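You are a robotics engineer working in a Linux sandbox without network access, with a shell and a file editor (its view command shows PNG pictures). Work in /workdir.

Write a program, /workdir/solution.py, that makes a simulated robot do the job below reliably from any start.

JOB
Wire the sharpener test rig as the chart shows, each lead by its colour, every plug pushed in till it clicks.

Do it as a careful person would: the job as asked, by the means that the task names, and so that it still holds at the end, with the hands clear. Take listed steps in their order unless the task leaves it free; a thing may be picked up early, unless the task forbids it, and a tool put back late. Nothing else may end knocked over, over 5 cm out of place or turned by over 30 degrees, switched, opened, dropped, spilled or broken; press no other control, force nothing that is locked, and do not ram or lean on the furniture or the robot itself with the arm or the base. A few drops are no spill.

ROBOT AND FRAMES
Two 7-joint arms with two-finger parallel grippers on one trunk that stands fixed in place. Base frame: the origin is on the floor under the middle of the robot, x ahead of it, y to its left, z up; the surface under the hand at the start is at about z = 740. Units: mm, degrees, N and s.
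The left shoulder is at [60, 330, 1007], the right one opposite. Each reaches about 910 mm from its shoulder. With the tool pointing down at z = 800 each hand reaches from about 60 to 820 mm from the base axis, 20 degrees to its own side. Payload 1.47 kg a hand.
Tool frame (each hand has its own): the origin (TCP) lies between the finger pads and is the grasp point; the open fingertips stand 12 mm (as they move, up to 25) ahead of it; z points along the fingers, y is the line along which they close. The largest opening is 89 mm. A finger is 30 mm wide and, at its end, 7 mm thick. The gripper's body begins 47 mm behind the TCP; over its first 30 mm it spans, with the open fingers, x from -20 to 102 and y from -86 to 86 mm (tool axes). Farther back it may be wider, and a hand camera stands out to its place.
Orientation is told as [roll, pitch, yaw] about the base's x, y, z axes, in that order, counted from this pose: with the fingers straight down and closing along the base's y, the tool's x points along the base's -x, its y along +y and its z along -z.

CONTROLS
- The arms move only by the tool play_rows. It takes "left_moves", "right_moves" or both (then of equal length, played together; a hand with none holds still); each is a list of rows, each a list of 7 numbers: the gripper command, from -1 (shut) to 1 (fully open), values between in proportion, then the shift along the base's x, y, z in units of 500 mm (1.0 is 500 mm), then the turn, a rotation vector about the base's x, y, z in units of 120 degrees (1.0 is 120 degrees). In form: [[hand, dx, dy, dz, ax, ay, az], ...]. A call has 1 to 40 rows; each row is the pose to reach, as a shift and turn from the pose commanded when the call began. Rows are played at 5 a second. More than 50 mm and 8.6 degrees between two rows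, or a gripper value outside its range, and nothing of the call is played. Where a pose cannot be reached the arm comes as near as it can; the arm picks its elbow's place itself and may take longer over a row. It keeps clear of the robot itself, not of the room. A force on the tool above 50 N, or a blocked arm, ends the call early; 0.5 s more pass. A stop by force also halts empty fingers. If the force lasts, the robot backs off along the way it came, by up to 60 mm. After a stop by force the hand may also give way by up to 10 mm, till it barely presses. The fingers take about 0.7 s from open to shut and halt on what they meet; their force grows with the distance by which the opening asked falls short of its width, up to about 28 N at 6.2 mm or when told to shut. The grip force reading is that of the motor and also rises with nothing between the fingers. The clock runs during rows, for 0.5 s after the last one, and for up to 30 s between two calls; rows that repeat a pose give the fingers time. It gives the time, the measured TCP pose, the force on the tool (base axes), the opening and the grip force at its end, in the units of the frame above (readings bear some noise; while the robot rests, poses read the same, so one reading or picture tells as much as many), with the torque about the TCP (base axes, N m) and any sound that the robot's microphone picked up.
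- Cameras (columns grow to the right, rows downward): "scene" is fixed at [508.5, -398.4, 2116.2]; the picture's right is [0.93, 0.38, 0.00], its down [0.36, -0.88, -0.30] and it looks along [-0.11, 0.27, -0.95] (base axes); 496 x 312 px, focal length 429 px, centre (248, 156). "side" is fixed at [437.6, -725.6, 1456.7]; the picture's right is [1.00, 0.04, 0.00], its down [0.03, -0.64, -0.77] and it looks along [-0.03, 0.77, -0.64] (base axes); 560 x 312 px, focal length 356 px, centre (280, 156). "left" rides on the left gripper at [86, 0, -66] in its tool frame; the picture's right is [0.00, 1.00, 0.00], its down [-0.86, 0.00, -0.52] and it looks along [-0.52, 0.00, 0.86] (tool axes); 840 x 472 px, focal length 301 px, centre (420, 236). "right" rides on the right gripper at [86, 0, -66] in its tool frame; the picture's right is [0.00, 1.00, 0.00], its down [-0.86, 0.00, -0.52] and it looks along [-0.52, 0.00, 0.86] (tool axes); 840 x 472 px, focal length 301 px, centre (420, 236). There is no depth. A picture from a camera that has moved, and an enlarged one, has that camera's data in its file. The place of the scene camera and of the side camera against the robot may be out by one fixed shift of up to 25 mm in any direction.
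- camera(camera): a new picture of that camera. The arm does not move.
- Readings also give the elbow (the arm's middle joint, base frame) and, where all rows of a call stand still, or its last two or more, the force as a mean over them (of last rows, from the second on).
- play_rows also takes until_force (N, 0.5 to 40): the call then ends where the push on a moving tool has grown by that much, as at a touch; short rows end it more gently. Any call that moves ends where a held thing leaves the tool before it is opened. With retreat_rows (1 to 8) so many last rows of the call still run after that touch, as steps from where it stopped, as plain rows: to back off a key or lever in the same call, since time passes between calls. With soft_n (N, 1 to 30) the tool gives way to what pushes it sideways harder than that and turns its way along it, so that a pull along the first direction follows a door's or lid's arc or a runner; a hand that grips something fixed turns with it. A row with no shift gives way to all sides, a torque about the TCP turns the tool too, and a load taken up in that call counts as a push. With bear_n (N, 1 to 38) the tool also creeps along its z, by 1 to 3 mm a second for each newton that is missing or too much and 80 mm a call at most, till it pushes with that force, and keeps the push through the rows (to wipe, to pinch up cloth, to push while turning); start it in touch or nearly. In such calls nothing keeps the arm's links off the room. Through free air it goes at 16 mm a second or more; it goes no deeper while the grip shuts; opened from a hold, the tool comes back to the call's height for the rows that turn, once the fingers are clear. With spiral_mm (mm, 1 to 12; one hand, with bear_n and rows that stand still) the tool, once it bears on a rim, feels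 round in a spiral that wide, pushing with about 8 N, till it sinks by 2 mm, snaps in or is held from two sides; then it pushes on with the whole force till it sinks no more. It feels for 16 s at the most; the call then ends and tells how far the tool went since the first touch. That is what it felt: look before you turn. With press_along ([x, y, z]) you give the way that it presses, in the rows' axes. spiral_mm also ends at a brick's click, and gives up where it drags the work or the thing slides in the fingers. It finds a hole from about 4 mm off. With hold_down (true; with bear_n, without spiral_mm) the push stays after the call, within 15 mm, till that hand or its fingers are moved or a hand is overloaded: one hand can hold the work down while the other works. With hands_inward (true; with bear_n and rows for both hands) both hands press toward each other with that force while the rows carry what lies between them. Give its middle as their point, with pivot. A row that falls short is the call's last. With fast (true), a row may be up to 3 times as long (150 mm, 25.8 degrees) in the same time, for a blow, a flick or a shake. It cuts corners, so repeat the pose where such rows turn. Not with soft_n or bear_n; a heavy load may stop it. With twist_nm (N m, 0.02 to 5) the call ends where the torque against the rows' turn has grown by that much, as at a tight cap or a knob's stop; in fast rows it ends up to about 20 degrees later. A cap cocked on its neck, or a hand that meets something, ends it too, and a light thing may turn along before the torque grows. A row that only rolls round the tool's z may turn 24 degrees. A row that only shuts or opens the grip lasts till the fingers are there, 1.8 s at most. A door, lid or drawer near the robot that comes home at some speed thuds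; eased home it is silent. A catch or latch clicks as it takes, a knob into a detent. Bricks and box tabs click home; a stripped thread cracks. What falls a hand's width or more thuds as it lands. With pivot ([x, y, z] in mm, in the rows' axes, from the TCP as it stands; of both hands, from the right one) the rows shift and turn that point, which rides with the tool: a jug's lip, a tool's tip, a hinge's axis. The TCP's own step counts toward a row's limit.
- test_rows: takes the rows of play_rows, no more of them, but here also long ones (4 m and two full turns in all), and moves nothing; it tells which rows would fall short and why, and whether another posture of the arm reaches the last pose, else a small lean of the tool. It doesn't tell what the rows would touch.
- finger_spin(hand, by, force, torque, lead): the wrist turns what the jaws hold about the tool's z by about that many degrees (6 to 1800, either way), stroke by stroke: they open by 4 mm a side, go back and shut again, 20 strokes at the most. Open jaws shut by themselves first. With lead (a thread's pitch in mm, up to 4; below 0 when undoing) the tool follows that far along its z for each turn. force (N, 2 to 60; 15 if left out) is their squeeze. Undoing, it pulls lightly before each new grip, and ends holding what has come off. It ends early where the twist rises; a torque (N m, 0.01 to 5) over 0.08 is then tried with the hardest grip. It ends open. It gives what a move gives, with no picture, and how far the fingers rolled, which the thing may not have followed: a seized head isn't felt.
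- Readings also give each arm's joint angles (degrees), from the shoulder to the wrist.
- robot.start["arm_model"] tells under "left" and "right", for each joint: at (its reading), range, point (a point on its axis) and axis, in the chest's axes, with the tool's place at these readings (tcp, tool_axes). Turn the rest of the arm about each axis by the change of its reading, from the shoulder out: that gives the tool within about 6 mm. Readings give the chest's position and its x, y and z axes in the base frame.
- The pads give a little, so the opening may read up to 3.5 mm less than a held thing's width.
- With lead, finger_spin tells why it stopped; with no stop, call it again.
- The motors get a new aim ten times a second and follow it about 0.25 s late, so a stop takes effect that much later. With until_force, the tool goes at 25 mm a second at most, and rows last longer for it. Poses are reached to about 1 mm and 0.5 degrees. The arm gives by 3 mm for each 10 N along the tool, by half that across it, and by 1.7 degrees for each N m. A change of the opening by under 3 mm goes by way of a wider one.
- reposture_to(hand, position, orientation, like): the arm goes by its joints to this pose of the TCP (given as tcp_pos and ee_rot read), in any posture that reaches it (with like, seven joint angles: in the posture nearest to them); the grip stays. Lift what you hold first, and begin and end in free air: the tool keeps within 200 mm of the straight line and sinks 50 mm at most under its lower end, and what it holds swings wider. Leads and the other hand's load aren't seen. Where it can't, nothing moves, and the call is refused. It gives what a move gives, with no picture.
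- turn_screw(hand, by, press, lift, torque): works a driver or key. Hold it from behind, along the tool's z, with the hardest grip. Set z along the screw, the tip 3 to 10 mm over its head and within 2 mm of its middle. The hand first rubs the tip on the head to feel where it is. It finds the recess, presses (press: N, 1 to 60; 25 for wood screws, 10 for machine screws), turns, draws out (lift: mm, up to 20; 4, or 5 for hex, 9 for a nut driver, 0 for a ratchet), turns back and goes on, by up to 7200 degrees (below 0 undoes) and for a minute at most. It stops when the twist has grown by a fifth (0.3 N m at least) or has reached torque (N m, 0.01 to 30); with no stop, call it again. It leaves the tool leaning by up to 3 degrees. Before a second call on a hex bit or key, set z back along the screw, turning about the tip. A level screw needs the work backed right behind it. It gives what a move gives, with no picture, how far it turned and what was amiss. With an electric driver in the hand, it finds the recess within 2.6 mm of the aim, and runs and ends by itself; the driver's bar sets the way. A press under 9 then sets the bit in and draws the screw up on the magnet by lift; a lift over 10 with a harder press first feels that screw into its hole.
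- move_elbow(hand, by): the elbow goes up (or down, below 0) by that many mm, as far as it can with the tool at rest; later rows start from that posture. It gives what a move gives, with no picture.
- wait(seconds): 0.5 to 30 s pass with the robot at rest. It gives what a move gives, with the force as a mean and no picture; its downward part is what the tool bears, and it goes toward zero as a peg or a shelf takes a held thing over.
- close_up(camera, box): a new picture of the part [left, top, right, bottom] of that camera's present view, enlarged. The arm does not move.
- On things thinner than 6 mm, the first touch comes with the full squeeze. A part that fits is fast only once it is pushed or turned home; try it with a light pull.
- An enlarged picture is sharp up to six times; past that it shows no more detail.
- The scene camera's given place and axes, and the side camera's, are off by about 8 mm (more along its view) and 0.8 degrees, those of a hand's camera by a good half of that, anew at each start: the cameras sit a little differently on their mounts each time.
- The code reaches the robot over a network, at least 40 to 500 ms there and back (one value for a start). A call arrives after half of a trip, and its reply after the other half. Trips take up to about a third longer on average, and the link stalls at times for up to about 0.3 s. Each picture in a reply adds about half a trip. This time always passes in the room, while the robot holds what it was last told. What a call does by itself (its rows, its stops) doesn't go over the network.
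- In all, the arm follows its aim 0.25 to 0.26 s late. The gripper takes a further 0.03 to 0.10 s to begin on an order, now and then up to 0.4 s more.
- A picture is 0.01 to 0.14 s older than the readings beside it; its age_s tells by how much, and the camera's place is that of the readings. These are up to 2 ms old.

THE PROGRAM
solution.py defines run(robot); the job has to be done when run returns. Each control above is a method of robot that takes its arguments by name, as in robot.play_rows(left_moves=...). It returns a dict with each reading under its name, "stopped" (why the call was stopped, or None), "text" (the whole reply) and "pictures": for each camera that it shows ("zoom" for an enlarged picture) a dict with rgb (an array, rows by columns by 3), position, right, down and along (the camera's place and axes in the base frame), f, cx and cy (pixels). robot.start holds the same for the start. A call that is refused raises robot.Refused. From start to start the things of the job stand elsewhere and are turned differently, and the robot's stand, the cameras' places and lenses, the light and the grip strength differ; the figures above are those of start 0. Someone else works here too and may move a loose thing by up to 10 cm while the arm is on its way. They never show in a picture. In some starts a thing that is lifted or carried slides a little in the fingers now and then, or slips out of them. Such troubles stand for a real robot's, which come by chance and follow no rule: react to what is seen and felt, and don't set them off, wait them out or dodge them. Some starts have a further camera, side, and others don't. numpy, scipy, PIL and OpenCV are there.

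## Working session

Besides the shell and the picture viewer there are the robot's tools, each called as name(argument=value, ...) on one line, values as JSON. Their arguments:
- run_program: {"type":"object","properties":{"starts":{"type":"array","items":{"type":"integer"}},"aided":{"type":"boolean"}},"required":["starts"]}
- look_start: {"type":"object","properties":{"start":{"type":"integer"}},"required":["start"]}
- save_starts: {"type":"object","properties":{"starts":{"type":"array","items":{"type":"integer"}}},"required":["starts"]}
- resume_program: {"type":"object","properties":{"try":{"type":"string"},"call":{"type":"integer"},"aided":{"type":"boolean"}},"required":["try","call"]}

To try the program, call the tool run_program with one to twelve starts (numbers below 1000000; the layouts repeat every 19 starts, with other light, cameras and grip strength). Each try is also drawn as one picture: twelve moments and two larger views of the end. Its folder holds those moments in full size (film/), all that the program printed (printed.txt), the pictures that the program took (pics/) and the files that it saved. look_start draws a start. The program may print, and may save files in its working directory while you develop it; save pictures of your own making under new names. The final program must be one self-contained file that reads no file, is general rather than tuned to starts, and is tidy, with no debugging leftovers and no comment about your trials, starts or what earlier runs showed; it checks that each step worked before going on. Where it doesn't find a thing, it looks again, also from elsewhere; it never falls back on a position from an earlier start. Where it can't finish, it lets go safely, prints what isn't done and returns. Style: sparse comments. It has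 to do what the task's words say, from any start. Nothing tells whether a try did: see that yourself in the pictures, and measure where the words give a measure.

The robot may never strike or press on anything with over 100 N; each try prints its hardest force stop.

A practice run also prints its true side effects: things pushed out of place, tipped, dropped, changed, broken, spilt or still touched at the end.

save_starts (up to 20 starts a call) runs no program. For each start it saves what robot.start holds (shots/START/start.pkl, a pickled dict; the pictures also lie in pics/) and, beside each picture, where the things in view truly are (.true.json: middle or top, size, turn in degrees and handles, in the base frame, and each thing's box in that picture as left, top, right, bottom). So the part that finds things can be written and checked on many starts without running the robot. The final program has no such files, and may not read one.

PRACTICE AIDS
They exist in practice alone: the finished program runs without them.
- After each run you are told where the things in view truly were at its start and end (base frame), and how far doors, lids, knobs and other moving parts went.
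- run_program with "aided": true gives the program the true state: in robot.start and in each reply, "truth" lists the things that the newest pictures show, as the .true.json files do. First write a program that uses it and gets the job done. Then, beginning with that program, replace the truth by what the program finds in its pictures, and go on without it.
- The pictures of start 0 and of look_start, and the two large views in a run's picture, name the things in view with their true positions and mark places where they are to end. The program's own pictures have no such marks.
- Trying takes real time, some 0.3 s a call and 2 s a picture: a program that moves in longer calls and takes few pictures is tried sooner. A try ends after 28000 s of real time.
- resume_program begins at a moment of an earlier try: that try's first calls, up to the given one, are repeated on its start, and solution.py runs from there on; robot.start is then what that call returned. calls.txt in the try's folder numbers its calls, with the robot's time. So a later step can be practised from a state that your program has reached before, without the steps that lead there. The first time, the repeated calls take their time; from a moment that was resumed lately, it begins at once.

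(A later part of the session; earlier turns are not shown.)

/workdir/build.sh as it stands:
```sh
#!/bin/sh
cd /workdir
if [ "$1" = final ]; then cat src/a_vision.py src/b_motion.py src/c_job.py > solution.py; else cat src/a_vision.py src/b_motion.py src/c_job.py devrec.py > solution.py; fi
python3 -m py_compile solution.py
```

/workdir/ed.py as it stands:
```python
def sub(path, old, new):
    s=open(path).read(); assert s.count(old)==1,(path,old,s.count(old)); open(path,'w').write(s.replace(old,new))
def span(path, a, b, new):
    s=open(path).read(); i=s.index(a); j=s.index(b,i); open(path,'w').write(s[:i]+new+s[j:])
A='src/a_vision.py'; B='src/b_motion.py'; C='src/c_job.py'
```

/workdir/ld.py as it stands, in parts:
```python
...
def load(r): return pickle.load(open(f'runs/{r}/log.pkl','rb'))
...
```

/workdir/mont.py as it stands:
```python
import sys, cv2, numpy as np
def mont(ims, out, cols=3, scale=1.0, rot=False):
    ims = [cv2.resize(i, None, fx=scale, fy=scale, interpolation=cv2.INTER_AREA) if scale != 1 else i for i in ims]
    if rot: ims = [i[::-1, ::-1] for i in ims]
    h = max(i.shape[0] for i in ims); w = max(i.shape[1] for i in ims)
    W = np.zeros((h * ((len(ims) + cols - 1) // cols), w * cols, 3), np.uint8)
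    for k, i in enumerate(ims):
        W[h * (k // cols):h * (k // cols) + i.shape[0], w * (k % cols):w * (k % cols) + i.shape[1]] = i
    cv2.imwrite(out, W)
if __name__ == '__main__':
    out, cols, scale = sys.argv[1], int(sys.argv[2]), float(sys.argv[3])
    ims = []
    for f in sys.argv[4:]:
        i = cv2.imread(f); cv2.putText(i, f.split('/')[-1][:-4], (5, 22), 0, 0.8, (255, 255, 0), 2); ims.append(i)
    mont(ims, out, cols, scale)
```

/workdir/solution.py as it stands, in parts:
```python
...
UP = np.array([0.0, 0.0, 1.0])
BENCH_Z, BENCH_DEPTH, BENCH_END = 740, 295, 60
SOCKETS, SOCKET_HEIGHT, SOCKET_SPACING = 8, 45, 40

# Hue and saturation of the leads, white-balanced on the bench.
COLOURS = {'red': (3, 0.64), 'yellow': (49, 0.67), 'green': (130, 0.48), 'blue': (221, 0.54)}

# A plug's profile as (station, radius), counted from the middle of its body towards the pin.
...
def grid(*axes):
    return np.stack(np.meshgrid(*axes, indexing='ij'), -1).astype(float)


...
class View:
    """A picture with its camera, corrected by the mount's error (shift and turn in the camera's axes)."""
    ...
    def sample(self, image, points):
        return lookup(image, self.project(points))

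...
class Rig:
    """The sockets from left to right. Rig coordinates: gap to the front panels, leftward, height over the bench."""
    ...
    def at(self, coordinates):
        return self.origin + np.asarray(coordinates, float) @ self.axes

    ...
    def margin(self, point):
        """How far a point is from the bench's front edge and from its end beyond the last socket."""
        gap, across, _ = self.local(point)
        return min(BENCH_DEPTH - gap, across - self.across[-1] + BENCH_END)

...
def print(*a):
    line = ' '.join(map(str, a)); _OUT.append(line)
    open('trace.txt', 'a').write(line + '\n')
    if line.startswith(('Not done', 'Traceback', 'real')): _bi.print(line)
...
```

run_program(starts=[133,137,142,152,156,161,171,175,180,128,130,140])

```text
start 133: the program ran to its end; ended at 684 s after 380 calls; force stops 0; side effects: none; picture: runs/028_start133/film.png
truly, at the start (base frame, mm): red lead middle [366.0, -48.0, 743.0]; red plug middle [464.0, 25.0, 747.0], turned -80.0 degrees; red plug middle [484.0, -83.0, 747.0], turned -80.0 degrees; yellow lead middle [331.0, 145.0, 743.0]; yellow plug middle [386.0, 254.0, 747.0], turned -54.0 degrees; yellow plug middle [451.0, 165.0, 747.0], turned -54.0 degrees; green lead middle [311.0, -200.0, 744.0]; green plug middle [435.0, -206.0, 747.0], turned -115.0 degrees; green plug middle [380.0, -299.0, 747.0], turned -120.0 degrees; blue lead middle [317.0, -124.0, 746.0]; blue plug middle [399.0, -34.0, 747.0], turned -68.0 degrees; blue plug middle [439.0, -136.0, 747.0], turned -70.0 degrees
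truly, at the end (base frame, mm): red lead middle [417.0, 210.0, 772.0]; red plug middle [520.0, 130.0, 785.0], turned -90.0 degrees; red plug middle [520.0, 290.0, 785.0], turned 90.0 degrees; yellow lead middle [428.0, 79.0, 764.0]; yellow plug middle [520.0, 190.0, 785.0], turned -90.0 degrees; yellow plug middle [520.0, -30.0, 785.0], turned -90.0 degrees; green lead middle [428.0, -82.0, 770.0]; green plug middle [520.0, 30.0, 785.0], turned -90.0 degrees; green plug middle [520.0, -195.0, 785.0], turned -90.0 degrees; blue lead middle [491.0, -207.0, 829.0]; blue plug middle [520.0, -310.0, 785.0], turned -91.0 degrees; blue plug middle [520.0, -135.0, 785.0], turned 91.0 degrees
real 797 robot 684 {'approach': 11, 'snap': 8, 'approach!': 1}

start 137: the program ran to its end; ended at 763 s after 390 calls; force stops 0; side effects: none; picture: runs/028_start137/film.png
truly, at the start (base frame, mm): red lead middle [406.0, -129.0, 743.0]; red plug middle [501.0, -54.0, 747.0], turned -80.0 degrees; red plug middle [526.0, -161.0, 747.0], turned -78.0 degrees; yellow lead middle [301.0, 19.0, 743.0]; yellow plug middle [382.0, 111.0, 747.0], turned -68.0 degrees; yellow plug middle [423.0, 9.0, 747.0], turned -68.0 degrees; green lead middle [281.0, -208.0, 742.0]; green plug middle [384.0, -139.0, 747.0], turned -83.0 degrees; green plug middle [395.0, -248.0, 747.0], turned -83.0 degrees; blue lead middle [376.0, -167.0, 744.0]; blue plug middle [488.0, -117.0, 747.0], turned -91.0 degrees; blue plug middle [481.0, -226.0, 747.0], turned -92.0 degrees
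truly, at the end (base frame, mm): red lead middle [468.0, 160.0, 765.0]; red plug middle [570.0, 240.0, 785.0], turned -90.0 degrees; red plug middle [570.0, 80.0, 785.0], turned -90.0 degrees; yellow lead middle [478.0, 30.0, 766.0]; yellow plug middle [570.0, 140.0, 785.0], turned -90.0 degrees; yellow plug middle [570.0, -80.0, 785.0], turned -90.0 degrees; green lead middle [479.0, -132.0, 766.0]; green plug middle [570.0, -20.0, 785.0], turned -90.0 degrees; green plug middle [570.0, -245.0, 785.0], turned -90.0 degrees; blue lead middle [471.0, -272.0, 764.0]; blue plug middle [570.0, -185.0, 785.0], turned -90.0 degrees; blue plug middle [570.0, -360.0, 785.0], turned -90.0 degrees
real 806 robot 762 {'approach': 12, 'snap': 8}

start 142: the program ran to its end; ended at 637 s after 342 calls; force stops 0; side effects: none; picture: runs/028_start142/film.png
truly, at the start (base frame, mm): red lead middle [357.0, 56.0, 745.0]; red plug middle [479.0, 62.0, 747.0], turned -114.0 degrees; red plug middle [433.0, -41.0, 747.0], turned -114.0 degrees; yellow lead middle [360.0, 164.0, 744.0]; yellow plug middle [473.0, 218.0, 747.0], turned -91.0 degrees; yellow plug middle [464.0, 108.0, 747.0], turned -89.0 degrees; green lead middle [329.0, -240.0, 743.0]; green plug middle [414.0, -155.0, 747.0], turned -75.0 degrees; green plug middle [451.0, -264.0, 747.0], turned -74.0 degrees; blue lead middle [335.0, -130.0, 744.0]; blue plug middle [452.0, -93.0, 747.0], turned -99.0 degrees; blue plug middle [433.0, -201.0, 747.0], turned -99.0 degrees
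truly, at the end (base frame, mm): red lead middle [417.0, 154.0, 778.0]; red plug middle [520.0, 80.0, 785.0], turned 90.0 degrees; red plug middle [520.0, 240.0, 785.0], turned -90.0 degrees; yellow lead middle [427.0, 29.0, 768.0]; yellow plug middle [520.0, 140.0, 785.0], turned -91.0 degrees; yellow plug middle [520.0, -80.0, 785.0], turned -90.0 degrees; green lead middle [429.0, -132.0, 767.0]; green plug middle [520.0, -20.0, 785.0], turned -90.0 degrees; green plug middle [520.0, -245.0, 785.0], turned -90.0 degrees; blue lead middle [419.0, -273.0, 768.0]; blue plug middle [520.0, -185.0, 785.0], turned -90.0 degrees; blue plug middle [520.0, -360.0, 785.0], turned -90.0 degrees
real 682 robot 636 {'approach': 9, 'snap': 8}

start 152: the program ran to its end; ended at 687 s after 397 calls; force stops 0; side effects: none; picture: runs/028_start152/film.png
truly, at the start (base frame, mm): red lead middle [366.0, -48.0, 743.0]; red plug middle [464.0, 25.0, 747.0], turned -80.0 degrees; red plug middle [484.0, -83.0, 747.0], turned -80.0 degrees; yellow lead middle [331.0, 145.0, 743.0]; yellow plug middle [386.0, 254.0, 747.0], turned -54.0 degrees; yellow plug middle [451.0, 165.0, 747.0], turned -54.0 degrees; green lead middle [311.0, -200.0, 744.0]; green plug middle [435.0, -206.0, 747.0], turned -115.0 degrees; green plug middle [380.0, -299.0, 747.0], turned -120.0 degrees; blue lead middle [317.0, -124.0, 746.0]; blue plug middle [399.0, -34.0, 747.0], turned -68.0 degrees; blue plug middle [439.0, -136.0, 747.0], turned -70.0 degrees
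truly, at the end (base frame, mm): red lead middle [419.0, 205.0, 767.0]; red plug middle [519.0, 130.0, 785.0], turned 90.0 degrees; red plug middle [520.0, 290.0, 785.0], turned -90.0 degrees; yellow lead middle [427.0, 80.0, 767.0]; yellow plug middle [520.0, 190.0, 785.0], turned -90.0 degrees; yellow plug middle [520.0, -30.0, 785.0], turned -90.0 degrees; green lead middle [427.0, -82.0, 770.0]; green plug middle [520.0, 30.0, 785.0], turned -90.0 degrees; green plug middle [520.0, -195.0, 785.0], turned -90.0 degrees; blue lead middle [420.0, -218.0, 772.0]; blue plug middle [520.0, -310.0, 785.0], turned -90.0 degrees; blue plug middle [520.0, -135.0, 785.0], turned 90.0 degrees
real 783 robot 687 {'approach': 11, 'snap': 8, 'enter!': 1, 'put_down': 2, 'plug_in!': 2, 'push_home!': 1, 'pull_out': 1}

start 156: the program ran to its end; ended at 695 s after 355 calls; force stops 0; side effects: none; picture: runs/028_start156/film.png
truly, at the start (base frame, mm): red lead middle [406.0, -129.0, 743.0]; red plug middle [501.0, -54.0, 747.0], turned -80.0 degrees; red plug middle [526.0, -161.0, 747.0], turned -78.0 degrees; yellow lead middle [301.0, 19.0, 743.0]; yellow plug middle [382.0, 111.0, 747.0], turned -68.0 degrees; yellow plug middle [423.0, 9.0, 747.0], turned -68.0 degrees; green lead middle [281.0, -208.0, 742.0]; green plug middle [384.0, -139.0, 747.0], turned -83.0 degrees; green plug middle [395.0, -248.0, 747.0], turned -83.0 degrees; blue lead middle [376.0, -167.0, 744.0]; blue plug middle [488.0, -117.0, 747.0], turned -91.0 degrees; blue plug middle [481.0, -226.0, 747.0], turned -92.0 degrees
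truly, at the end (base frame, mm): red lead middle [470.0, 151.0, 763.0]; red plug middle [570.0, 240.0, 785.0], turned -90.0 degrees; red plug middle [570.0, 80.0, 785.0], turned -90.0 degrees; yellow lead middle [478.0, 29.0, 765.0]; yellow plug middle [570.0, 140.0, 785.0], turned -90.0 degrees; yellow plug middle [570.0, -80.0, 785.0], turned -90.0 degrees; green lead middle [479.0, -134.0, 767.0]; green plug middle [570.0, -20.0, 785.0], turned -90.0 degrees; green plug middle [570.0, -245.0, 785.0], turned -90.0 degrees; blue lead middle [469.0, -272.0, 766.0]; blue plug middle [570.0, -185.0, 785.0], turned -90.0 degrees; blue plug middle [570.0, -360.0, 785.0], turned -90.0 degrees
real 760 robot 695 {'approach': 11, 'snap': 8}

start 161: the program ran to its end; ended at 847 s after 467 calls; force stops 0; side effects: none; picture: runs/028_start161/film.png
truly, at the start (base frame, mm): red lead middle [357.0, 56.0, 745.0]; red plug middle [479.0, 62.0, 747.0], turned -114.0 degrees; red plug middle [433.0, -41.0, 747.0], turned -114.0 degrees; yellow lead middle [360.0, 164.0, 744.0]; yellow plug middle [473.0, 218.0, 747.0], turned -91.0 degrees; yellow plug middle [464.0, 108.0, 747.0], turned -89.0 degrees; green lead middle [329.0, -240.0, 743.0]; green plug middle [414.0, -155.0, 747.0], turned -75.0 degrees; green plug middle [451.0, -264.0, 747.0], turned -74.0 degrees; blue lead middle [335.0, -130.0, 744.0]; blue plug middle [452.0, -93.0, 747.0], turned -99.0 degrees; blue plug middle [433.0, -201.0, 747.0], turned -99.0 degrees
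truly, at the end (base frame, mm): red lead middle [423.0, 147.0, 792.0]; red plug middle [520.0, 80.0, 785.0], turned 91.0 degrees; red plug middle [520.0, 240.0, 785.0], turned -90.0 degrees; yellow lead middle [429.0, 26.0, 773.0]; yellow plug middle [520.0, -80.0, 785.0], turned 90.0 degrees; yellow plug middle [520.0, 140.0, 785.0], turned 90.0 degrees; green lead middle [429.0, -135.0, 770.0]; green plug middle [520.0, -20.0, 785.0], turned -90.0 degrees; green plug middle [520.0, -245.0, 785.0], turned -90.0 degrees; blue lead middle [420.0, -273.0, 763.0]; blue plug middle [520.0, -185.0, 785.0], turned -90.0 degrees; blue plug middle [520.0, -360.0, 785.0], turned -90.0 degrees
real 902 robot 847 {'approach': 15, 'snap': 8, 'take_hold!': 2}

start 171: the program ran to its end; ended at 575 s after 344 calls; force stops 0; side effects: none; picture: runs/028_start171/film.png
truly, at the start (base frame, mm): red lead middle [366.0, -48.0, 743.0]; red plug middle [464.0, 26.0, 747.0], turned -80.0 degrees; red plug middle [484.0, -83.0, 747.0], turned -80.0 degrees; yellow lead middle [331.0, 145.0, 743.0]; yellow plug middle [386.0, 254.0, 747.0], turned -54.0 degrees; yellow plug middle [451.0, 165.0, 747.0], turned -54.0 degrees; green lead middle [311.0, -200.0, 744.0]; green plug middle [435.0, -205.0, 747.0], turned -115.0 degrees; green plug middle [380.0, -299.0, 747.0], turned -120.0 degrees; blue lead middle [317.0, -124.0, 746.0]; blue plug middle [399.0, -34.0, 747.0], turned -68.0 degrees; blue plug middle [439.0, -136.0, 747.0], turned -70.0 degrees
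truly, at the end (base frame, mm): red lead middle [420.0, 220.0, 769.0]; red plug middle [520.0, 130.0, 785.0], turned -90.0 degrees; red plug middle [520.0, 290.0, 785.0], turned 90.0 degrees; yellow lead middle [427.0, 79.0, 768.0]; yellow plug middle [520.0, 190.0, 785.0], turned -90.0 degrees; yellow plug middle [520.0, -30.0, 785.0], turned -90.0 degrees; green lead middle [427.0, -83.0, 772.0]; green plug middle [520.0, 30.0, 785.0], turned -90.0 degrees; green plug middle [520.0, -195.0, 785.0], turned -90.0 degrees; blue lead middle [419.0, -217.0, 775.0]; blue plug middle [520.0, -310.0, 785.0], turned -90.0 degrees; blue plug middle [520.0, -135.0, 785.0], turned 90.0 degrees
real 671 robot 575 {'approach': 10, 'snap': 8}

start 175: the program ran to its end; ended at 777 s after 376 calls; force stops 0; side effects: none; picture: runs/028_start175/film.png
truly, at the start (base frame, mm): red lead middle [406.0, -129.0, 743.0]; red plug middle [501.0, -54.0, 747.0], turned -80.0 degrees; red plug middle [526.0, -161.0, 747.0], turned -78.0 degrees; yellow lead middle [301.0, 19.0, 743.0]; yellow plug middle [382.0, 111.0, 747.0], turned -68.0 degrees; yellow plug middle [423.0, 9.0, 747.0], turned -68.0 degrees; green lead middle [281.0, -208.0, 742.0]; green plug middle [384.0, -139.0, 747.0], turned -83.0 degrees; green plug middle [395.0, -248.0, 747.0], turned -83.0 degrees; blue lead middle [376.0, -167.0, 744.0]; blue plug middle [488.0, -117.0, 747.0], turned -91.0 degrees; blue plug middle [481.0, -226.0, 747.0], turned -92.0 degrees
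truly, at the end (base frame, mm): red lead middle [468.0, 158.0, 762.0]; red plug middle [570.0, 240.0, 785.0], turned -90.0 degrees; red plug middle [570.0, 80.0, 785.0], turned -90.0 degrees; yellow lead middle [478.0, 29.0, 765.0]; yellow plug middle [570.0, 140.0, 785.0], turned -90.0 degrees; yellow plug middle [570.0, -80.0, 785.0], turned -90.0 degrees; green lead middle [478.0, -133.0, 769.0]; green plug middle [570.0, -20.0, 785.0], turned -90.0 degrees; green plug middle [570.0, -245.0, 785.0], turned -90.0 degrees; blue lead middle [469.0, -273.0, 765.0]; blue plug middle [570.0, -185.0, 785.0], turned -90.0 degrees; blue plug middle [570.0, -360.0, 785.0], turned -90.0 degrees
real 822 robot 776 {'approach': 11, 'snap': 8}

start 180: the program ran to its end; ended at 968 s after 502 calls; force stops 0; side effects: none; picture: runs/028_start180/film.png
truly, at the start (base frame, mm): red lead middle [357.0, 56.0, 745.0]; red plug middle [479.0, 62.0, 747.0], turned -114.0 degrees; red plug middle [433.0, -41.0, 747.0], turned -114.0 degrees; yellow lead middle [360.0, 164.0, 744.0]; yellow plug middle [473.0, 218.0, 747.0], turned -91.0 degrees; yellow plug middle [464.0, 108.0, 747.0], turned -89.0 degrees; green lead middle [329.0, -240.0, 743.0]; green plug middle [414.0, -155.0, 747.0], turned -75.0 degrees; green plug middle [451.0, -264.0, 747.0], turned -74.0 degrees; blue lead middle [335.0, -130.0, 744.0]; blue plug middle [452.0, -93.0, 747.0], turned -99.0 degrees; blue plug middle [433.0, -201.0, 747.0], turned -99.0 degrees
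truly, at the end (base frame, mm): red lead middle [417.0, 159.0, 765.0]; red plug middle [520.0, 240.0, 785.0], turned -90.0 degrees; red plug middle [520.0, 80.0, 785.0], turned -90.0 degrees; yellow lead middle [450.0, 32.0, 792.0]; yellow plug middle [520.0, 140.0, 785.0], turned -90.0 degrees; yellow plug middle [520.0, -80.0, 785.0], turned -52.0 degrees; green lead middle [431.0, -138.0, 764.0]; green plug middle [520.0, -20.0, 785.0], turned -90.0 degrees; green plug middle [520.0, -245.0, 785.0], turned -90.0 degrees; blue lead middle [421.0, -274.0, 762.0]; blue plug middle [520.0, -185.0, 785.0], turned -90.0 degrees; blue plug middle [520.0, -360.0, 785.0], turned -90.0 degrees
real 1021 robot 967 {'approach': 15, 'snap': 8}

start 128: the program ran to its end; ended at 495 s after 283 calls; force stops 0; side effects: none; picture: runs/028_start128/film.png
truly, at the start (base frame, mm): red lead middle [353.0, 111.0, 743.0]; red plug middle [475.0, 120.0, 747.0], turned -113.0 degrees; red plug middle [433.0, 18.0, 747.0], turned -113.0 degrees; yellow lead middle [340.0, 240.0, 743.0]; yellow plug middle [435.0, 316.0, 747.0], turned -78.0 degrees; yellow plug middle [458.0, 209.0, 747.0], turned -78.0 degrees; green lead middle [225.0, -186.0, 742.0]; green plug middle [330.0, -124.0, 747.0], turned -86.0 degrees; green plug middle [338.0, -232.0, 747.0], turned -86.0 degrees; blue lead middle [353.0, -40.0, 743.0]; blue plug middle [475.0, -42.0, 747.0], turned -118.0 degrees; blue plug middle [424.0, -139.0, 747.0], turned -118.0 degrees
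truly, at the end (base frame, mm): red lead middle [417.0, 210.0, 766.0]; red plug middle [520.0, 290.0, 785.0], turned -90.0 degrees; red plug middle [520.0, 130.0, 785.0], turned -90.0 degrees; yellow lead middle [433.0, 77.0, 769.0]; yellow plug middle [520.0, -30.0, 785.0], turned -90.0 degrees; yellow plug middle [520.0, 190.0, 785.0], turned -90.0 degrees; green lead middle [427.0, -82.0, 771.0]; green plug middle [520.0, 30.0, 785.0], turned -90.0 degrees; green plug middle [520.0, -195.0, 785.0], turned -90.0 degrees; blue lead middle [420.0, -223.0, 765.0]; blue plug middle [520.0, -135.0, 785.0], turned -90.0 degrees; blue plug middle [520.0, -310.0, 785.0], turned -90.0 degrees
real 539 robot 495 {'approach': 8, 'snap': 8}

start 130: the program ran to its end; ended at 1104 s after 494 calls; force stops 0; side effects: none; picture: runs/028_start130/film.png
truly, at the start (base frame, mm): red lead middle [515.0, 199.0, 743.0]; red plug middle [616.0, 269.0, 747.0], turned -82.0 degrees; red plug middle [631.0, 160.0, 747.0], turned -82.0 degrees; yellow lead middle [515.0, 233.0, 744.0]; yellow plug middle [604.0, 315.0, 747.0], turned -73.0 degrees; yellow plug middle [637.0, 210.0, 747.0], turned -73.0 degrees; green lead middle [437.0, -121.0, 743.0]; green plug middle [553.0, -83.0, 747.0], turned -98.0 degrees; green plug middle [538.0, -191.0, 747.0], turned -98.0 degrees; blue lead middle [434.0, 101.0, 743.0]; blue plug middle [533.0, 172.0, 747.0], turned -81.0 degrees; blue plug middle [550.0, 64.0, 747.0], turned -81.0 degrees
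truly, at the end (base frame, mm): red lead middle [567.0, 361.0, 772.0]; red plug middle [670.0, 280.0, 785.0], turned -90.0 degrees; red plug middle [670.0, 440.0, 785.0], turned 90.0 degrees; yellow lead middle [579.0, 233.0, 763.0]; yellow plug middle [670.0, 340.0, 785.0], turned -90.0 degrees; yellow plug middle [670.0, 120.0, 785.0], turned -90.0 degrees; green lead middle [577.0, 67.0, 770.0]; green plug middle [670.0, 180.0, 785.0], turned -90.0 degrees; green plug middle [670.0, -45.0, 785.0], turned -90.0 degrees; blue lead middle [571.0, -70.0, 762.0]; blue plug middle [670.0, 15.0, 785.0], turned -90.0 degrees; blue plug middle [670.0, -160.0, 785.0], turned -90.0 degrees
real 1103 robot 1103 {'approach': 16, 'snap': 8, 'enter!': 1, 'put_down': 1, 'plug_in!': 1, 'take_hold!': 1}

start 140: the program ran to its end; ended at 539 s after 309 calls; force stops 0; side effects: none; picture: runs/028_start140/film.png
truly, at the start (base frame, mm): red lead middle [313.0, 38.0, 744.0]; red plug middle [411.0, 112.0, 747.0], turned -79.0 degrees; red plug middle [430.0, 3.0, 747.0], turned -80.0 degrees; yellow lead middle [359.0, 136.0, 743.0]; yellow plug middle [473.0, 179.0, 747.0], turned -96.0 degrees; yellow plug middle [461.0, 69.0, 747.0], turned -96.0 degrees; green lead middle [308.0, -190.0, 744.0]; green plug middle [406.0, -118.0, 747.0], turned -82.0 degrees; green plug middle [426.0, -225.0, 747.0], turned -80.0 degrees; blue lead middle [334.0, -85.0, 743.0]; blue plug middle [454.0, -65.0, 747.0], turned -108.0 degrees; blue plug middle [421.0, -170.0, 747.0], turned -105.0 degrees
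truly, at the end (base frame, mm): red lead middle [417.0, 211.0, 767.0]; red plug middle [520.0, 290.0, 785.0], turned -90.0 degrees; red plug middle [520.0, 130.0, 785.0], turned -90.0 degrees; yellow lead middle [427.0, 79.0, 766.0]; yellow plug middle [520.0, 190.0, 785.0], turned -90.0 degrees; yellow plug middle [520.0, -30.0, 785.0], turned -90.0 degrees; green lead middle [427.0, -82.0, 772.0]; green plug middle [520.0, 30.0, 785.0], turned -90.0 degrees; green plug middle [520.0, -195.0, 785.0], turned -90.0 degrees; blue lead middle [420.0, -222.0, 765.0]; blue plug middle [520.0, -135.0, 785.0], turned -90.0 degrees; blue plug middle [520.0, -310.0, 785.0], turned -90.0 degrees
real 584 robot 539 {'approach': 9, 'snap': 8, 'take_hold!': 1}
```

View /workdir/runs/028_start133/film.png

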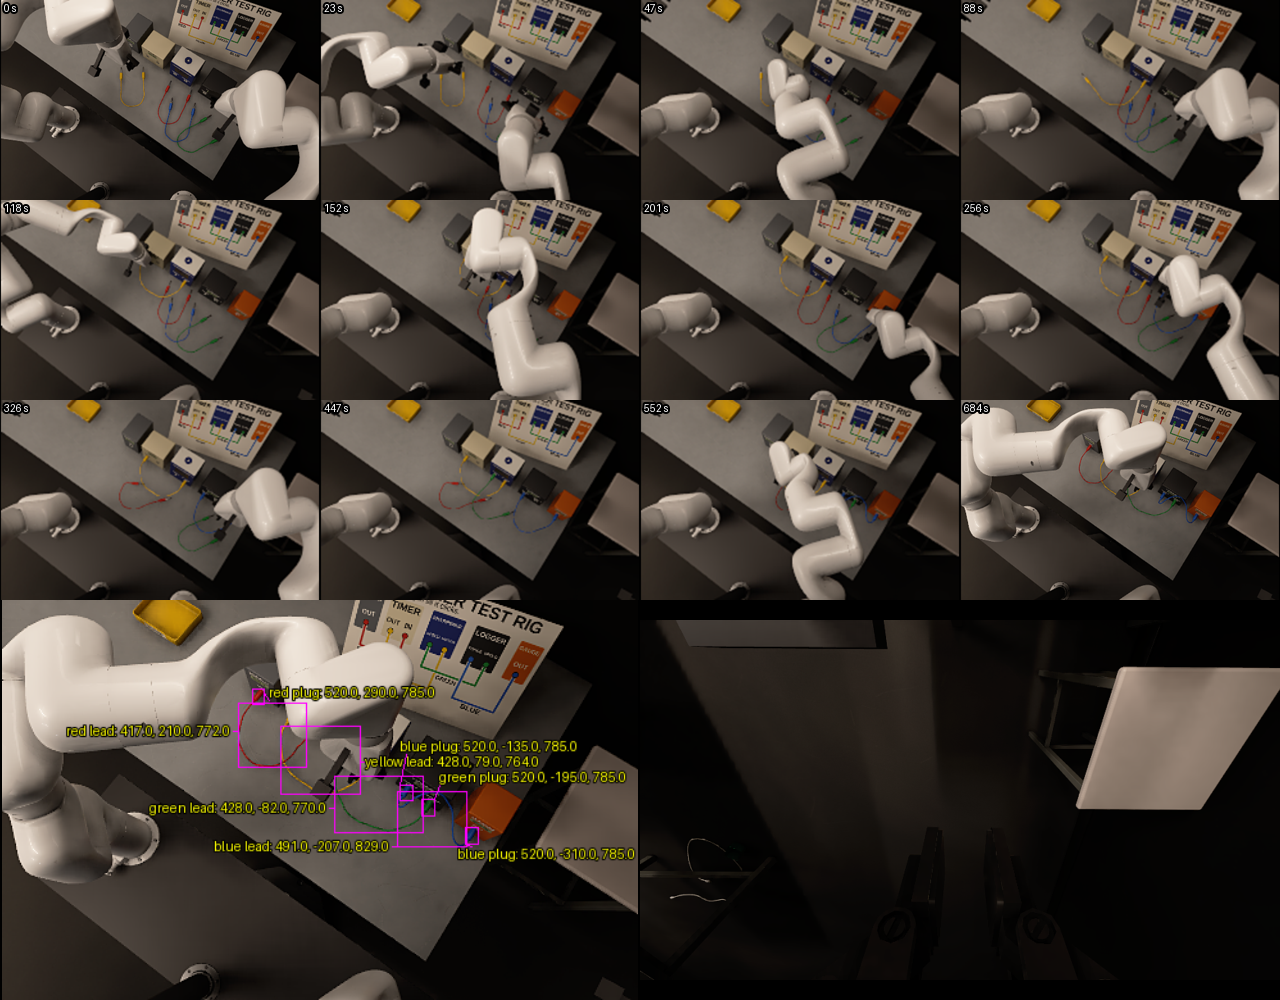

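View /workdir/runs/028_start180/film.png

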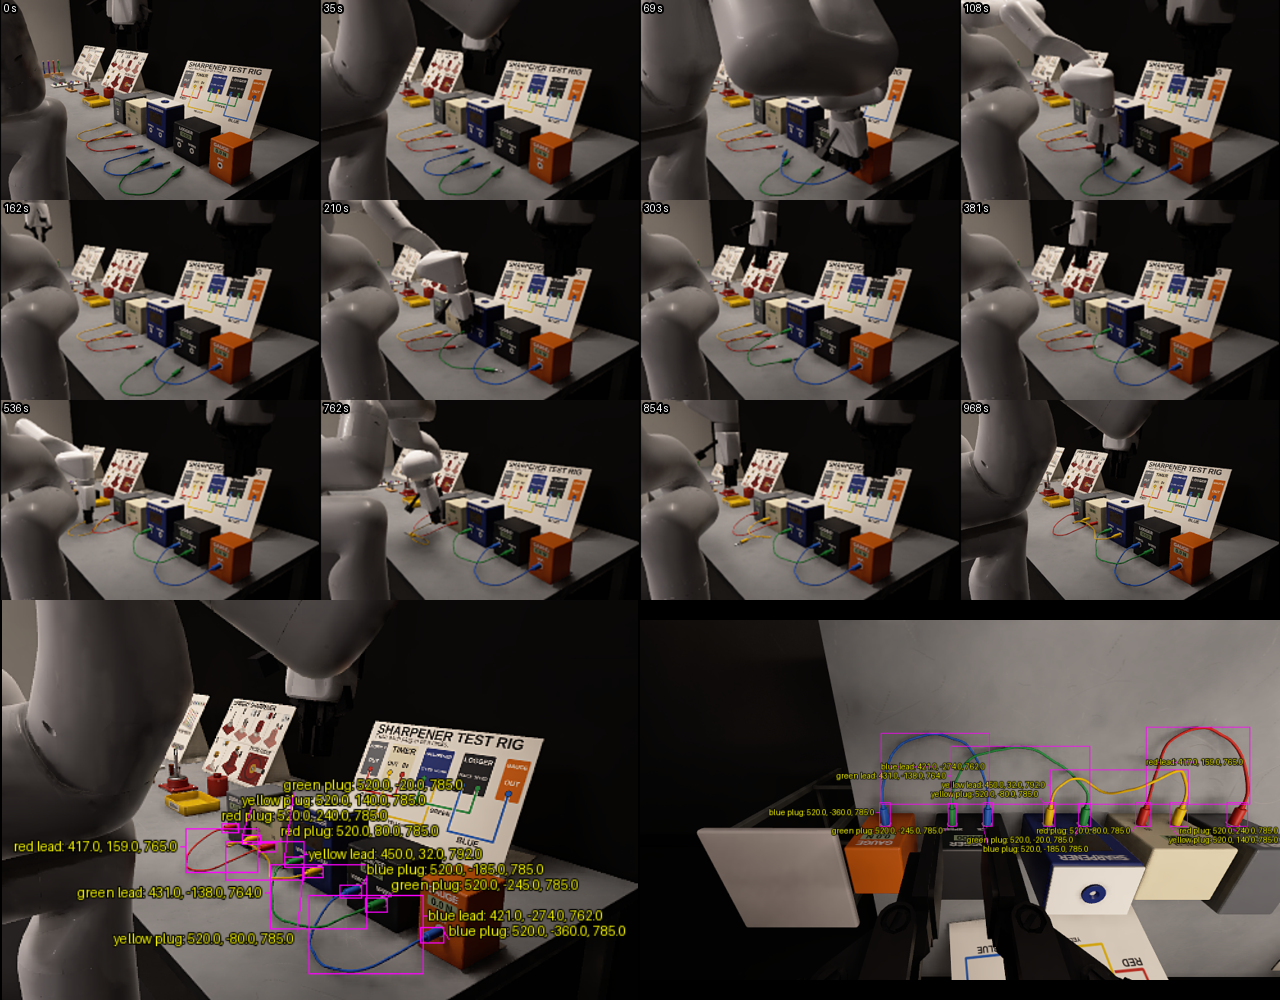

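```bash
cd /workdir && python3 summ.py runs/028_start{133,152,171,142,161,180,130,140} | cut -c1-170
```

```text
== runs/028_start133
 survey#26! read_chart#28!
39s #37 r s4 c195 (444,159,748) y35  OK
97s #68 l s1 c56 (378,209,748) y73  OK
158s #103 r s7 c960 (390,-38,748) y22  OK
219s #137 r s5 c333 (435,-156,749) y16  OK
282s #177 r s0 c845 (455,24,748) y11 LAY b75
332s #197 r s0 c306 (388,167,748) y-59  NOAPPROACH
334s #199 r s3 c351 (437,-206,748) y-32  OK
405s #235 l s6 c856 (368,-209,747) y-76 LAY b45
451s #254 r s6 c226 (404,-120,747) y-38  OK
520s #293 r s2 c551 (387,169,747) y-59  OK
596s #337 l s0 c931 (406,-11,748) y-29 LAY b55
642s #355 l s0 c45 (410,247,747) y37  OK
== runs/028_start152
 survey#26! read_chart#28!
39s #37 r s4 c195 (442,160,748) y36  OK
95s #67 l s1 c53 (377,208,748) y73  OK
157s #102 r s7 c960 (389,-37,747) y22  OK
218s #135 r s5 c326 (434,-156,748) y14  pitch5 enter#148! put_down#150! plug_in#150!
265s #160 r s5 c348 (413,-141,747) y24  OK
337s #201 l s0 c510 (473,-84,748) y11  OK
399s #230 r s2 c46 (458,56,747) y-44  OK
459s #272 r s3 c166 (408,-210,747) y-26  push_home#294! put_down#307! plug_in#307!
536s #317 r s3 c174 (406,-66,747) y-5  OK
597s #352 l s6 c751 (368,-199,746) y-72 LAY b35
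643s #371 r s6 c39 (405,-109,746) y-33  OK
== runs/028_start171
 survey#26! read_chart#28!
37s #37 r s4 c191 (443,160,746) y36  OK
92s #67 l s1 c51 (377,210,746) y73  OK
151s #102 r s7 c960 (389,-38,747) y22  OK
203s #130 r s5 c335 (433,-156,748) y17  OK
261s #170 l s2 c507 (454,24,747) y11  OK
329s #212 r s0 c787 (471,-73,747) y-34 LAY b45
379s #231 l s0 c81 (396,259,748) y32  pitch-6 OK
429s #263 l s3 c195 (435,-206,748) y-32  OK
494s #299 r s6 c781 (370,-209,746) y-75 LAY b55
530s #317 r s6 c9 (400,-121,747) y-33  OK
== runs/028_start142
 survey#26! read_chart#28!
46s #37 r s7 c279 (424,-199,747) y-8  OK
114s #73 l s5 c159 (430,-117,749) y48  OK
195s #115 l s3 c907 (408,-162,747) y21  OK
272s #154 r s6 c734 (438,-243,747) y-50  OK
337s #189 l s2 c942 (424,-36,747) y-23 LAY b35
401s #215 l s0 c1052 (407,26,747) y1  OK
472s #250 r s2 c770 (476,84,747) y-18  OK
527s #283 r s4 c306 (469,114,748) y-3  OK
588s #313 l s1 c30 (434,147,748) y53  OK
== runs/028_start161
 survey#26! read_chart#28!
38s #37 r s7 c278 (422,-199,747) y-9  OK
91s #65 l s5 c188 (434,-114,748) y51  OK
163s #107 l s3 c907 (410,-166,747) y20  OK
226s #142 r s6 c1170 (436,-242,746) y-50 LAY b75
286s #168 r s6 c757 (408,-154,747) y-20  OK
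347s #204 l s2 c922 (424,-36,746) y-23 LAY b35
406s #230 l s0 c1056 (407,27,746) y2  OK
471s #267 r s2 c776 (476,84,746) y-18  take_hold#272!
509s #288 l s2 c1271 (476,85,746) y-18  take_hold#293!
546s #309 r s1 c1450 (462,219,746) y-0 LAY b115
608s #334 l s4 c1251 (380,128,750) y60 LAY b35
658s #359 r s4 c1150 (407,21,746) y10  OK
707s #388 l s1 c30 (414,153,746) y57  OK
761s #423 r s2 c936 (470,86,746) y-25 LAY b75
803s #441 r s2 c0 (397,167,746) y-40  OK
== runs/028_start180
 survey#26! read_chart#28!
43s #37 r s7 c279 (424,-200,748) y-9  OK
100s #66 l s5 c201 (433,-116,749) y50  OK
180s #111 l s3 c908 (410,-167,747) y19  OK
250s #147 r s6 c1168 (437,-243,748) y-50 LAY b75
314s #173 r s6 c758 (414,-154,747) y-16  OK
387s #214 l s0 c664 (470,66,748) y-24  OK
454s #249 r s2 c635 (409,11,748) y-58  OK
522s #289 l s1 c762 (446,278,747) y-8 LAY b0
575s #315 l s1 c882 (402,279,748) y5 LAY b0
634s #341 l s1 c998 (372,283,747) y32 LAY b0
688s #366 r s4 c1134 (462,267,750) y36 LAY b165
744s #386 r s1 c491 (309,168,748) y59  OK
822s #432 l s4 c1000 (360,155,747) y113 LAY b95
879s #457 r s4 c940 (370,70,747) y-164 LAY b0
920s #475 r s4 c0 (365,31,748) y-137  OK
== runs/028_start130
 survey#26! read_chart#28!
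56s #37 r s7 c209 (540,62,747) y10  OK
137s #73 l s5 c766 (526,146,747) y94 LAY b45
182s #91 l s5 c48 (539,54,747) y39  enter#104! put_down#106! plug_in#106!
240s #116 l s5 c48 (560,17,748) y18  OK
318s #153 l s1 c888 (594,312,746) y17  OK
394s #188 l s4 c651 (627,209,747) y-3  OK
484s #232 l s0 c1006 (606,267,746) y12 LAY b95
561s #257 r s3 c766 (542,-81,747) y-8 LAY b45
612s #275 r s6 c202 (511,-143,747) y-56  OK
677s #305 l s3 c48 (562,84,747) y25  OK
752s #341 l s2 c811 (540,220,746) y-36 LAY b55
823s #367 l s0 c796 (562,387,747) y7  take_hold#372!
872s #389 l s2 c875 (546,357,747) y-76 LAY b0
916s #407 l s2 c327 (555,406,747) y1  OK
1004s #449 l s0 c922 (571,338,757) y115 LAY b45
1052s #467 l s0 c92 (526,458,746) y48  OK
== runs/028_start140
 survey#26! read_chart#28!
47s #38 l s0 c239 (401,110,747) y12  OK
104s #67 r s2 c64 (406,46,747) y-61  OK
155s #97 r s4 c218 (451,71,748) y-5  OK
223s #134 l s1 c85 (462,170,747) y35  OK
269s #162 l s3 c285 (396,-119,747) y8  OK
326s #190 r s6 c239 (414,-209,747) y-53  OK
381s #224 r s5 c351 (445,-62,748) y-17  OK
450s #261 r s7 c132 (425,-190,747) y5  take_hold#266!
492s #283 r s7 c601 (431,-198,747) y-2  OK
```

```bash
cd /workdir && python3 - <<'EOF'
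exec(open('ed.py').read())
sub(A,"""BENCH_Z, BENCH_DEPTH, BENCH_END = 740, 295, 60
SOCKETS, SOCKET_HEIGHT, SOCKET_SPACING = 8, 45, 40
""","""SOCKETS, SOCKET_HEIGHT, SOCKET_SPACING = 8, 45, 40

# The bench's height, and how far it reaches in front of the panels and right of the last socket.
BENCH_Z, BENCH_DEPTH, BENCH_END = 740, 295, 60
""")
sub(A,'''"""How far a point is from the bench's front edge and from its end beyond the last socket."""''','''"""How far a point lies within the bench's front and right edges."""''')
EOF
diff -u src_v3d/c_job.py src/c_job.py | grep -v '^ ' | cut -c1-130; ./build.sh final; awk 'length>120' solution.py; python3 - <<'EOF'
import ast,re,collections
s=open('/workdir/solution.py').read(); t=ast.parse(s)
words=collections.Counter(re.findall(r'[A-Za-z_]\w*',s))
for n in ast.walk(t):
    names=[]
    if isinstance(n,(ast.FunctionDef,ast.ClassDef)): names=[n.name]+([a.arg for a in n.args.args] if isinstance(n,ast.FunctionDef) else [])
    elif isinstance(n,ast.Name) and isinstance(n.ctx,ast.Store): names=[n.id]
    elif isinstance(n,ast.alias): names=[n.asname or n.name]
    for x in names:
        if words[x]<2 and not x.startswith('__'): print('unused',x)
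print(len(s.splitlines()), 'lines;', re.findall(r'open\(|pickle|truth|print\(',s))
EOF
```

```text
--- src_v3d/c_job.py	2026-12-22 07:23:28.774056538 +0000
+++ src/c_job.py	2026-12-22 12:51:58.193861176 +0000
@@ -38,6 +38,13 @@
+    def near(self, other):
+        return np.linalg.norm(self.grip[:3] - other.grip[:3]) < 16
+
+    def repeats(self, other):
+        alike = self.arm is other.arm and self.socket == other.socket and (self.end is None) == (other.end is None)
+        return alike and self.near(other) and abs(wrap(self.grip[4] - other.grip[4])) < 25
+
@@ -45,7 +52,7 @@
-        self.views, self.traces, self.tried = [], {}, []
+        self.views, self.traces, self.tried, self.barred = [], {}, [], []
@@ -65,11 +72,14 @@
-            move = next((move for move in moves if self.approach(move)), None)
-            if move is None:
+            if not moves:
-            if not self.perform(move) or move.end is not None:
-                self.tried.append(move)
+            for move in [move for move in moves[:8] if move.cost < moves[0].cost + 300]:
+                if self.approach(move):
+                    if not self.perform(move) or move.end is not None:
+                        self.tried.append(move)
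+                    break
+                self.barred.append(move)
@@ -195,7 +205,7 @@
-        self.traces = {colour: [Trace(self.views, self.rig, colour, plug) for plug in plugs]
+        self.traces = {colour: [trace_lead(self.views, self.rig, colour, plug) for plug in plugs]
@@ -226,9 +236,17 @@
-                laid = sum(move.socket == socket and move.end is not None for move in self.tried)
-                cost = 700 + haste / 2 + 4 * max(400 - easiest, 0) + 120 * laid
-                yield from self.laying_moves(cost, socket, plug, trace)
+                holds = [(-33, plug.station(33), plug.yaw), (0, plug.centre, plug.yaw), *trace.holds]
+                yield from self.laying_moves(700 + haste / 2 + 4 * max(400 - easiest, 0), socket, plug, trace, holds)
+        if lay and len(plugs) + len(self.seated(colour)) == 1:
+            yield from self.hauling_moves(empty[-1], (plugs + self.seated(colour))[0])
+
+    def hauling_moves(self, socket, known):
+        """A plug that is nowhere to be seen is drawn out by its cable, which is followed from the other end."""
+        trace = trace_lead(self.views, self.rig, self.chart[socket], known).backwards()
+        if trace.marks:
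+            behind, point, yaw = trace.marks[0]
+            yield from self.laying_moves(1500, socket, Plug(point + behind * heading(yaw), yaw), trace, trace.holds)
@@ -252,9 +270,9 @@
-                bend = trace.place(min(behind - 30, held + 170))
-                cost += nearness * (300 + 4 * max((start - goal) @ self.rig.left, 0))
-                cost += 900 * any(cover.parts(bend, goal) for cover in self.traces[other])
+                bend = trace.place(behind - 30)
+                before, after = (any(cover.parts(bend, end) for cover in self.traces[other]) for end in (start, goal))
+                cost += nearness * (300 + 4 * max((start - goal) @ self.rig.left, 0) + 900 * (after and not before))
@@ -269,8 +287,7 @@
-            gap, across, _ = self.rig.local(goal)
-            if 60 < gap < 320 and across > self.rig.across[-1] - 30 and self.tether(colour, held, goal) < 0.9:
+            if self.rig.local(goal)[0] > 60 and self.rig.margin(goal) > 30 and self.tether(colour, held, goal) < 0.9:
@@ -307,19 +324,19 @@
-        cost = move.cost + 500 * sum(np.linalg.norm(move.grip[:3] - other.grip[:3]) < 16 for other in self.tried)
+        cost = move.cost + 500 * sum(map(move.near, self.tried))
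-            total = cost + arm.strain(poses) + 30 * (arm is not self.arm)
-            if total < np.inf:
-                yield replace(move, cost=total, arm=arm)
+            move = replace(move, cost=cost + arm.strain(poses) + 30 * (arm is not self.arm), arm=arm)
+            if move.cost < np.inf and not any(map(move.repeats, self.barred)):
+                yield move
-    def laying_moves(self, cost, socket, plug, trace):
+    def laying_moves(self, cost, socket, plug, trace, holds):
-        holds = [(-33, plug.station(33), plug.yaw), (0, plug.centre, plug.yaw)]
+        cost += 120 * sum(move.socket == socket and move.end is not None for move in self.tried)
-        for behind, point, yaw in holds + [mark for mark in trace.marks if 30 < mark[0] < 210]:
+        for behind, point, yaw in holds:
-            if escape is None:
+            if escape is None or self.rig.margin(point) < 0:
@@ -439,7 +456,7 @@
-        return 12 < arm.width < 15.5 if move.behind == 0 else 0.8 < arm.width < 10
+        return 13 < arm.width < 15.5 if move.behind == 0 else 0.8 < arm.width < 10
@@ -486,7 +503,7 @@
-            if abs(level - tilt) > 10 or tip @ inward < 48:
+            if abs(level - tilt) > 5.5 or tip @ inward < 48:
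@@ -518,10 +535,10 @@
-        """Draws the pin out of the socket's grip; False if that needs more than this force."""
+        """Draws the pin out of the socket's grip; False if that needs more than this force or the plug slips."""
-            if arm.force @ inward > most:
+            if arm.force @ inward > most or arm.width < 12:
1320 lines; ['print(']
```

```bash
cd /workdir && cat > t38.py <<'EOF'
import pickle, sys
exec(open('solution.py').read())
from mont import mont
L={0:(525,0),1:(575,-50),2:(525,0),3:(575,150),4:(575,-50),5:(625,0),6:(675,50),7:(525,0),8:(625,50),9:(525,-50),10:(575,0),11:(625,150),12:(675,50),13:(675,0),14:(525,0),15:(525,50),16:(675,150),17:(575,50),18:(525,100)}
ims=[]
for k,(x,y0) in L.items():
    st=pickle.load(open(f'shots/{k}/start.pkl','rb'))
    rig=Rig([[x,y0+d,785] for d in (290,190,130,30,-30,-135,-195,-310)])
    v=View(st['pictures']['right'])
    P=rig.at(grid(np.arange(0,380,1.5),np.arange(60,-460,-1.5),[0])[:,:,0])
    o=v.sample(v.rgb,P)[...,::-1].copy(); o=np.clip(o*(130/max(np.percentile(o,80),1)),0,255).astype(np.uint8)
    m=np.array([[rig.margin(p) for p in row] for row in P[::1]])
    o[abs(m)<0.9]=(255,0,255); cv2.putText(o,str(k),(5,245),0,0.6,(255,255,0),1); ims.append(o)
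mont(ims,'v/a.png',5)
EOF
python3 t38.py
```

```text
(no output)
```

View /workdir/v/a.png

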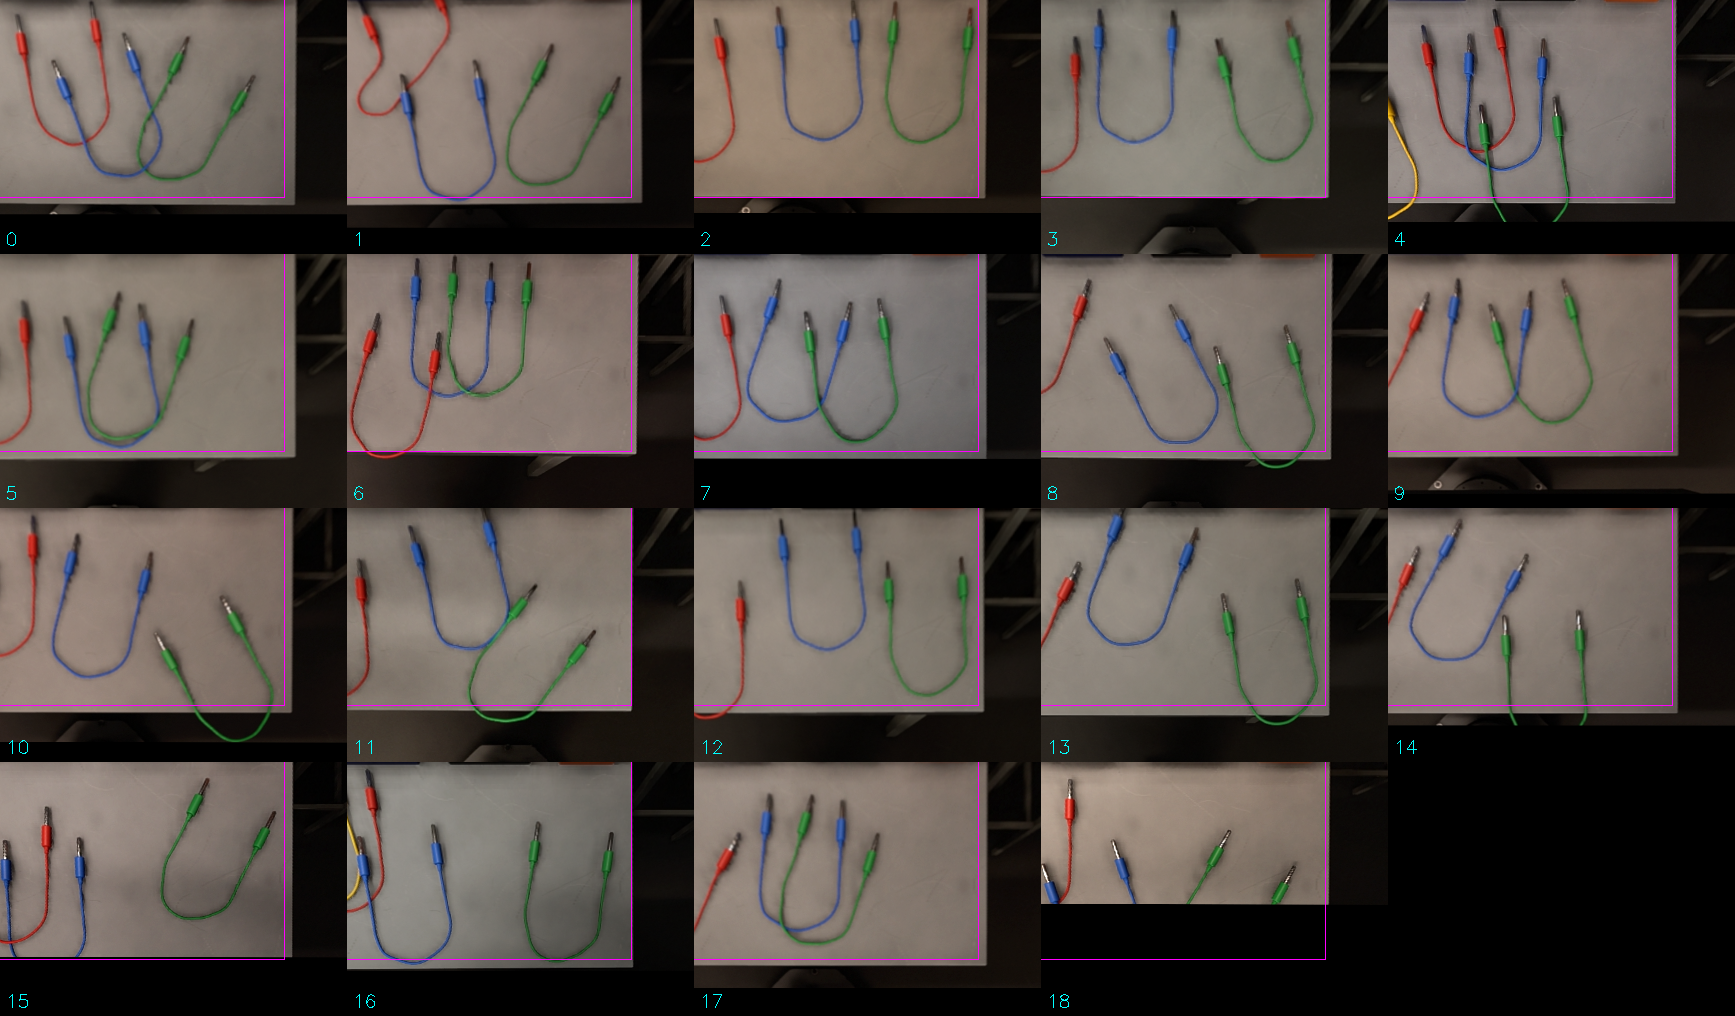

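```bash
cd /workdir && ./build.sh final && cp solution.py final_v4.py && cp -r src src_v4b && rm -f trace.txt && md5sum solution.py && tail -12 solution.py
```

```text
0b5c0df68e53c156dd8498b0d448e670  solution.py
        return True


def run(robot):
    job = Job(robot)
    try:
        job.run()
    except (Trouble, robot.Refused, ValueError, cv2.error) as trouble:
        missing = ', '.join(str(socket + 1) for socket in range(SOCKETS) if socket not in job.home)
        print(f'Not done: {trouble}. Sockets without a plug clicked home, counted from the left: {missing}')
    for arm in job.arms:
        arm.let_go()
```

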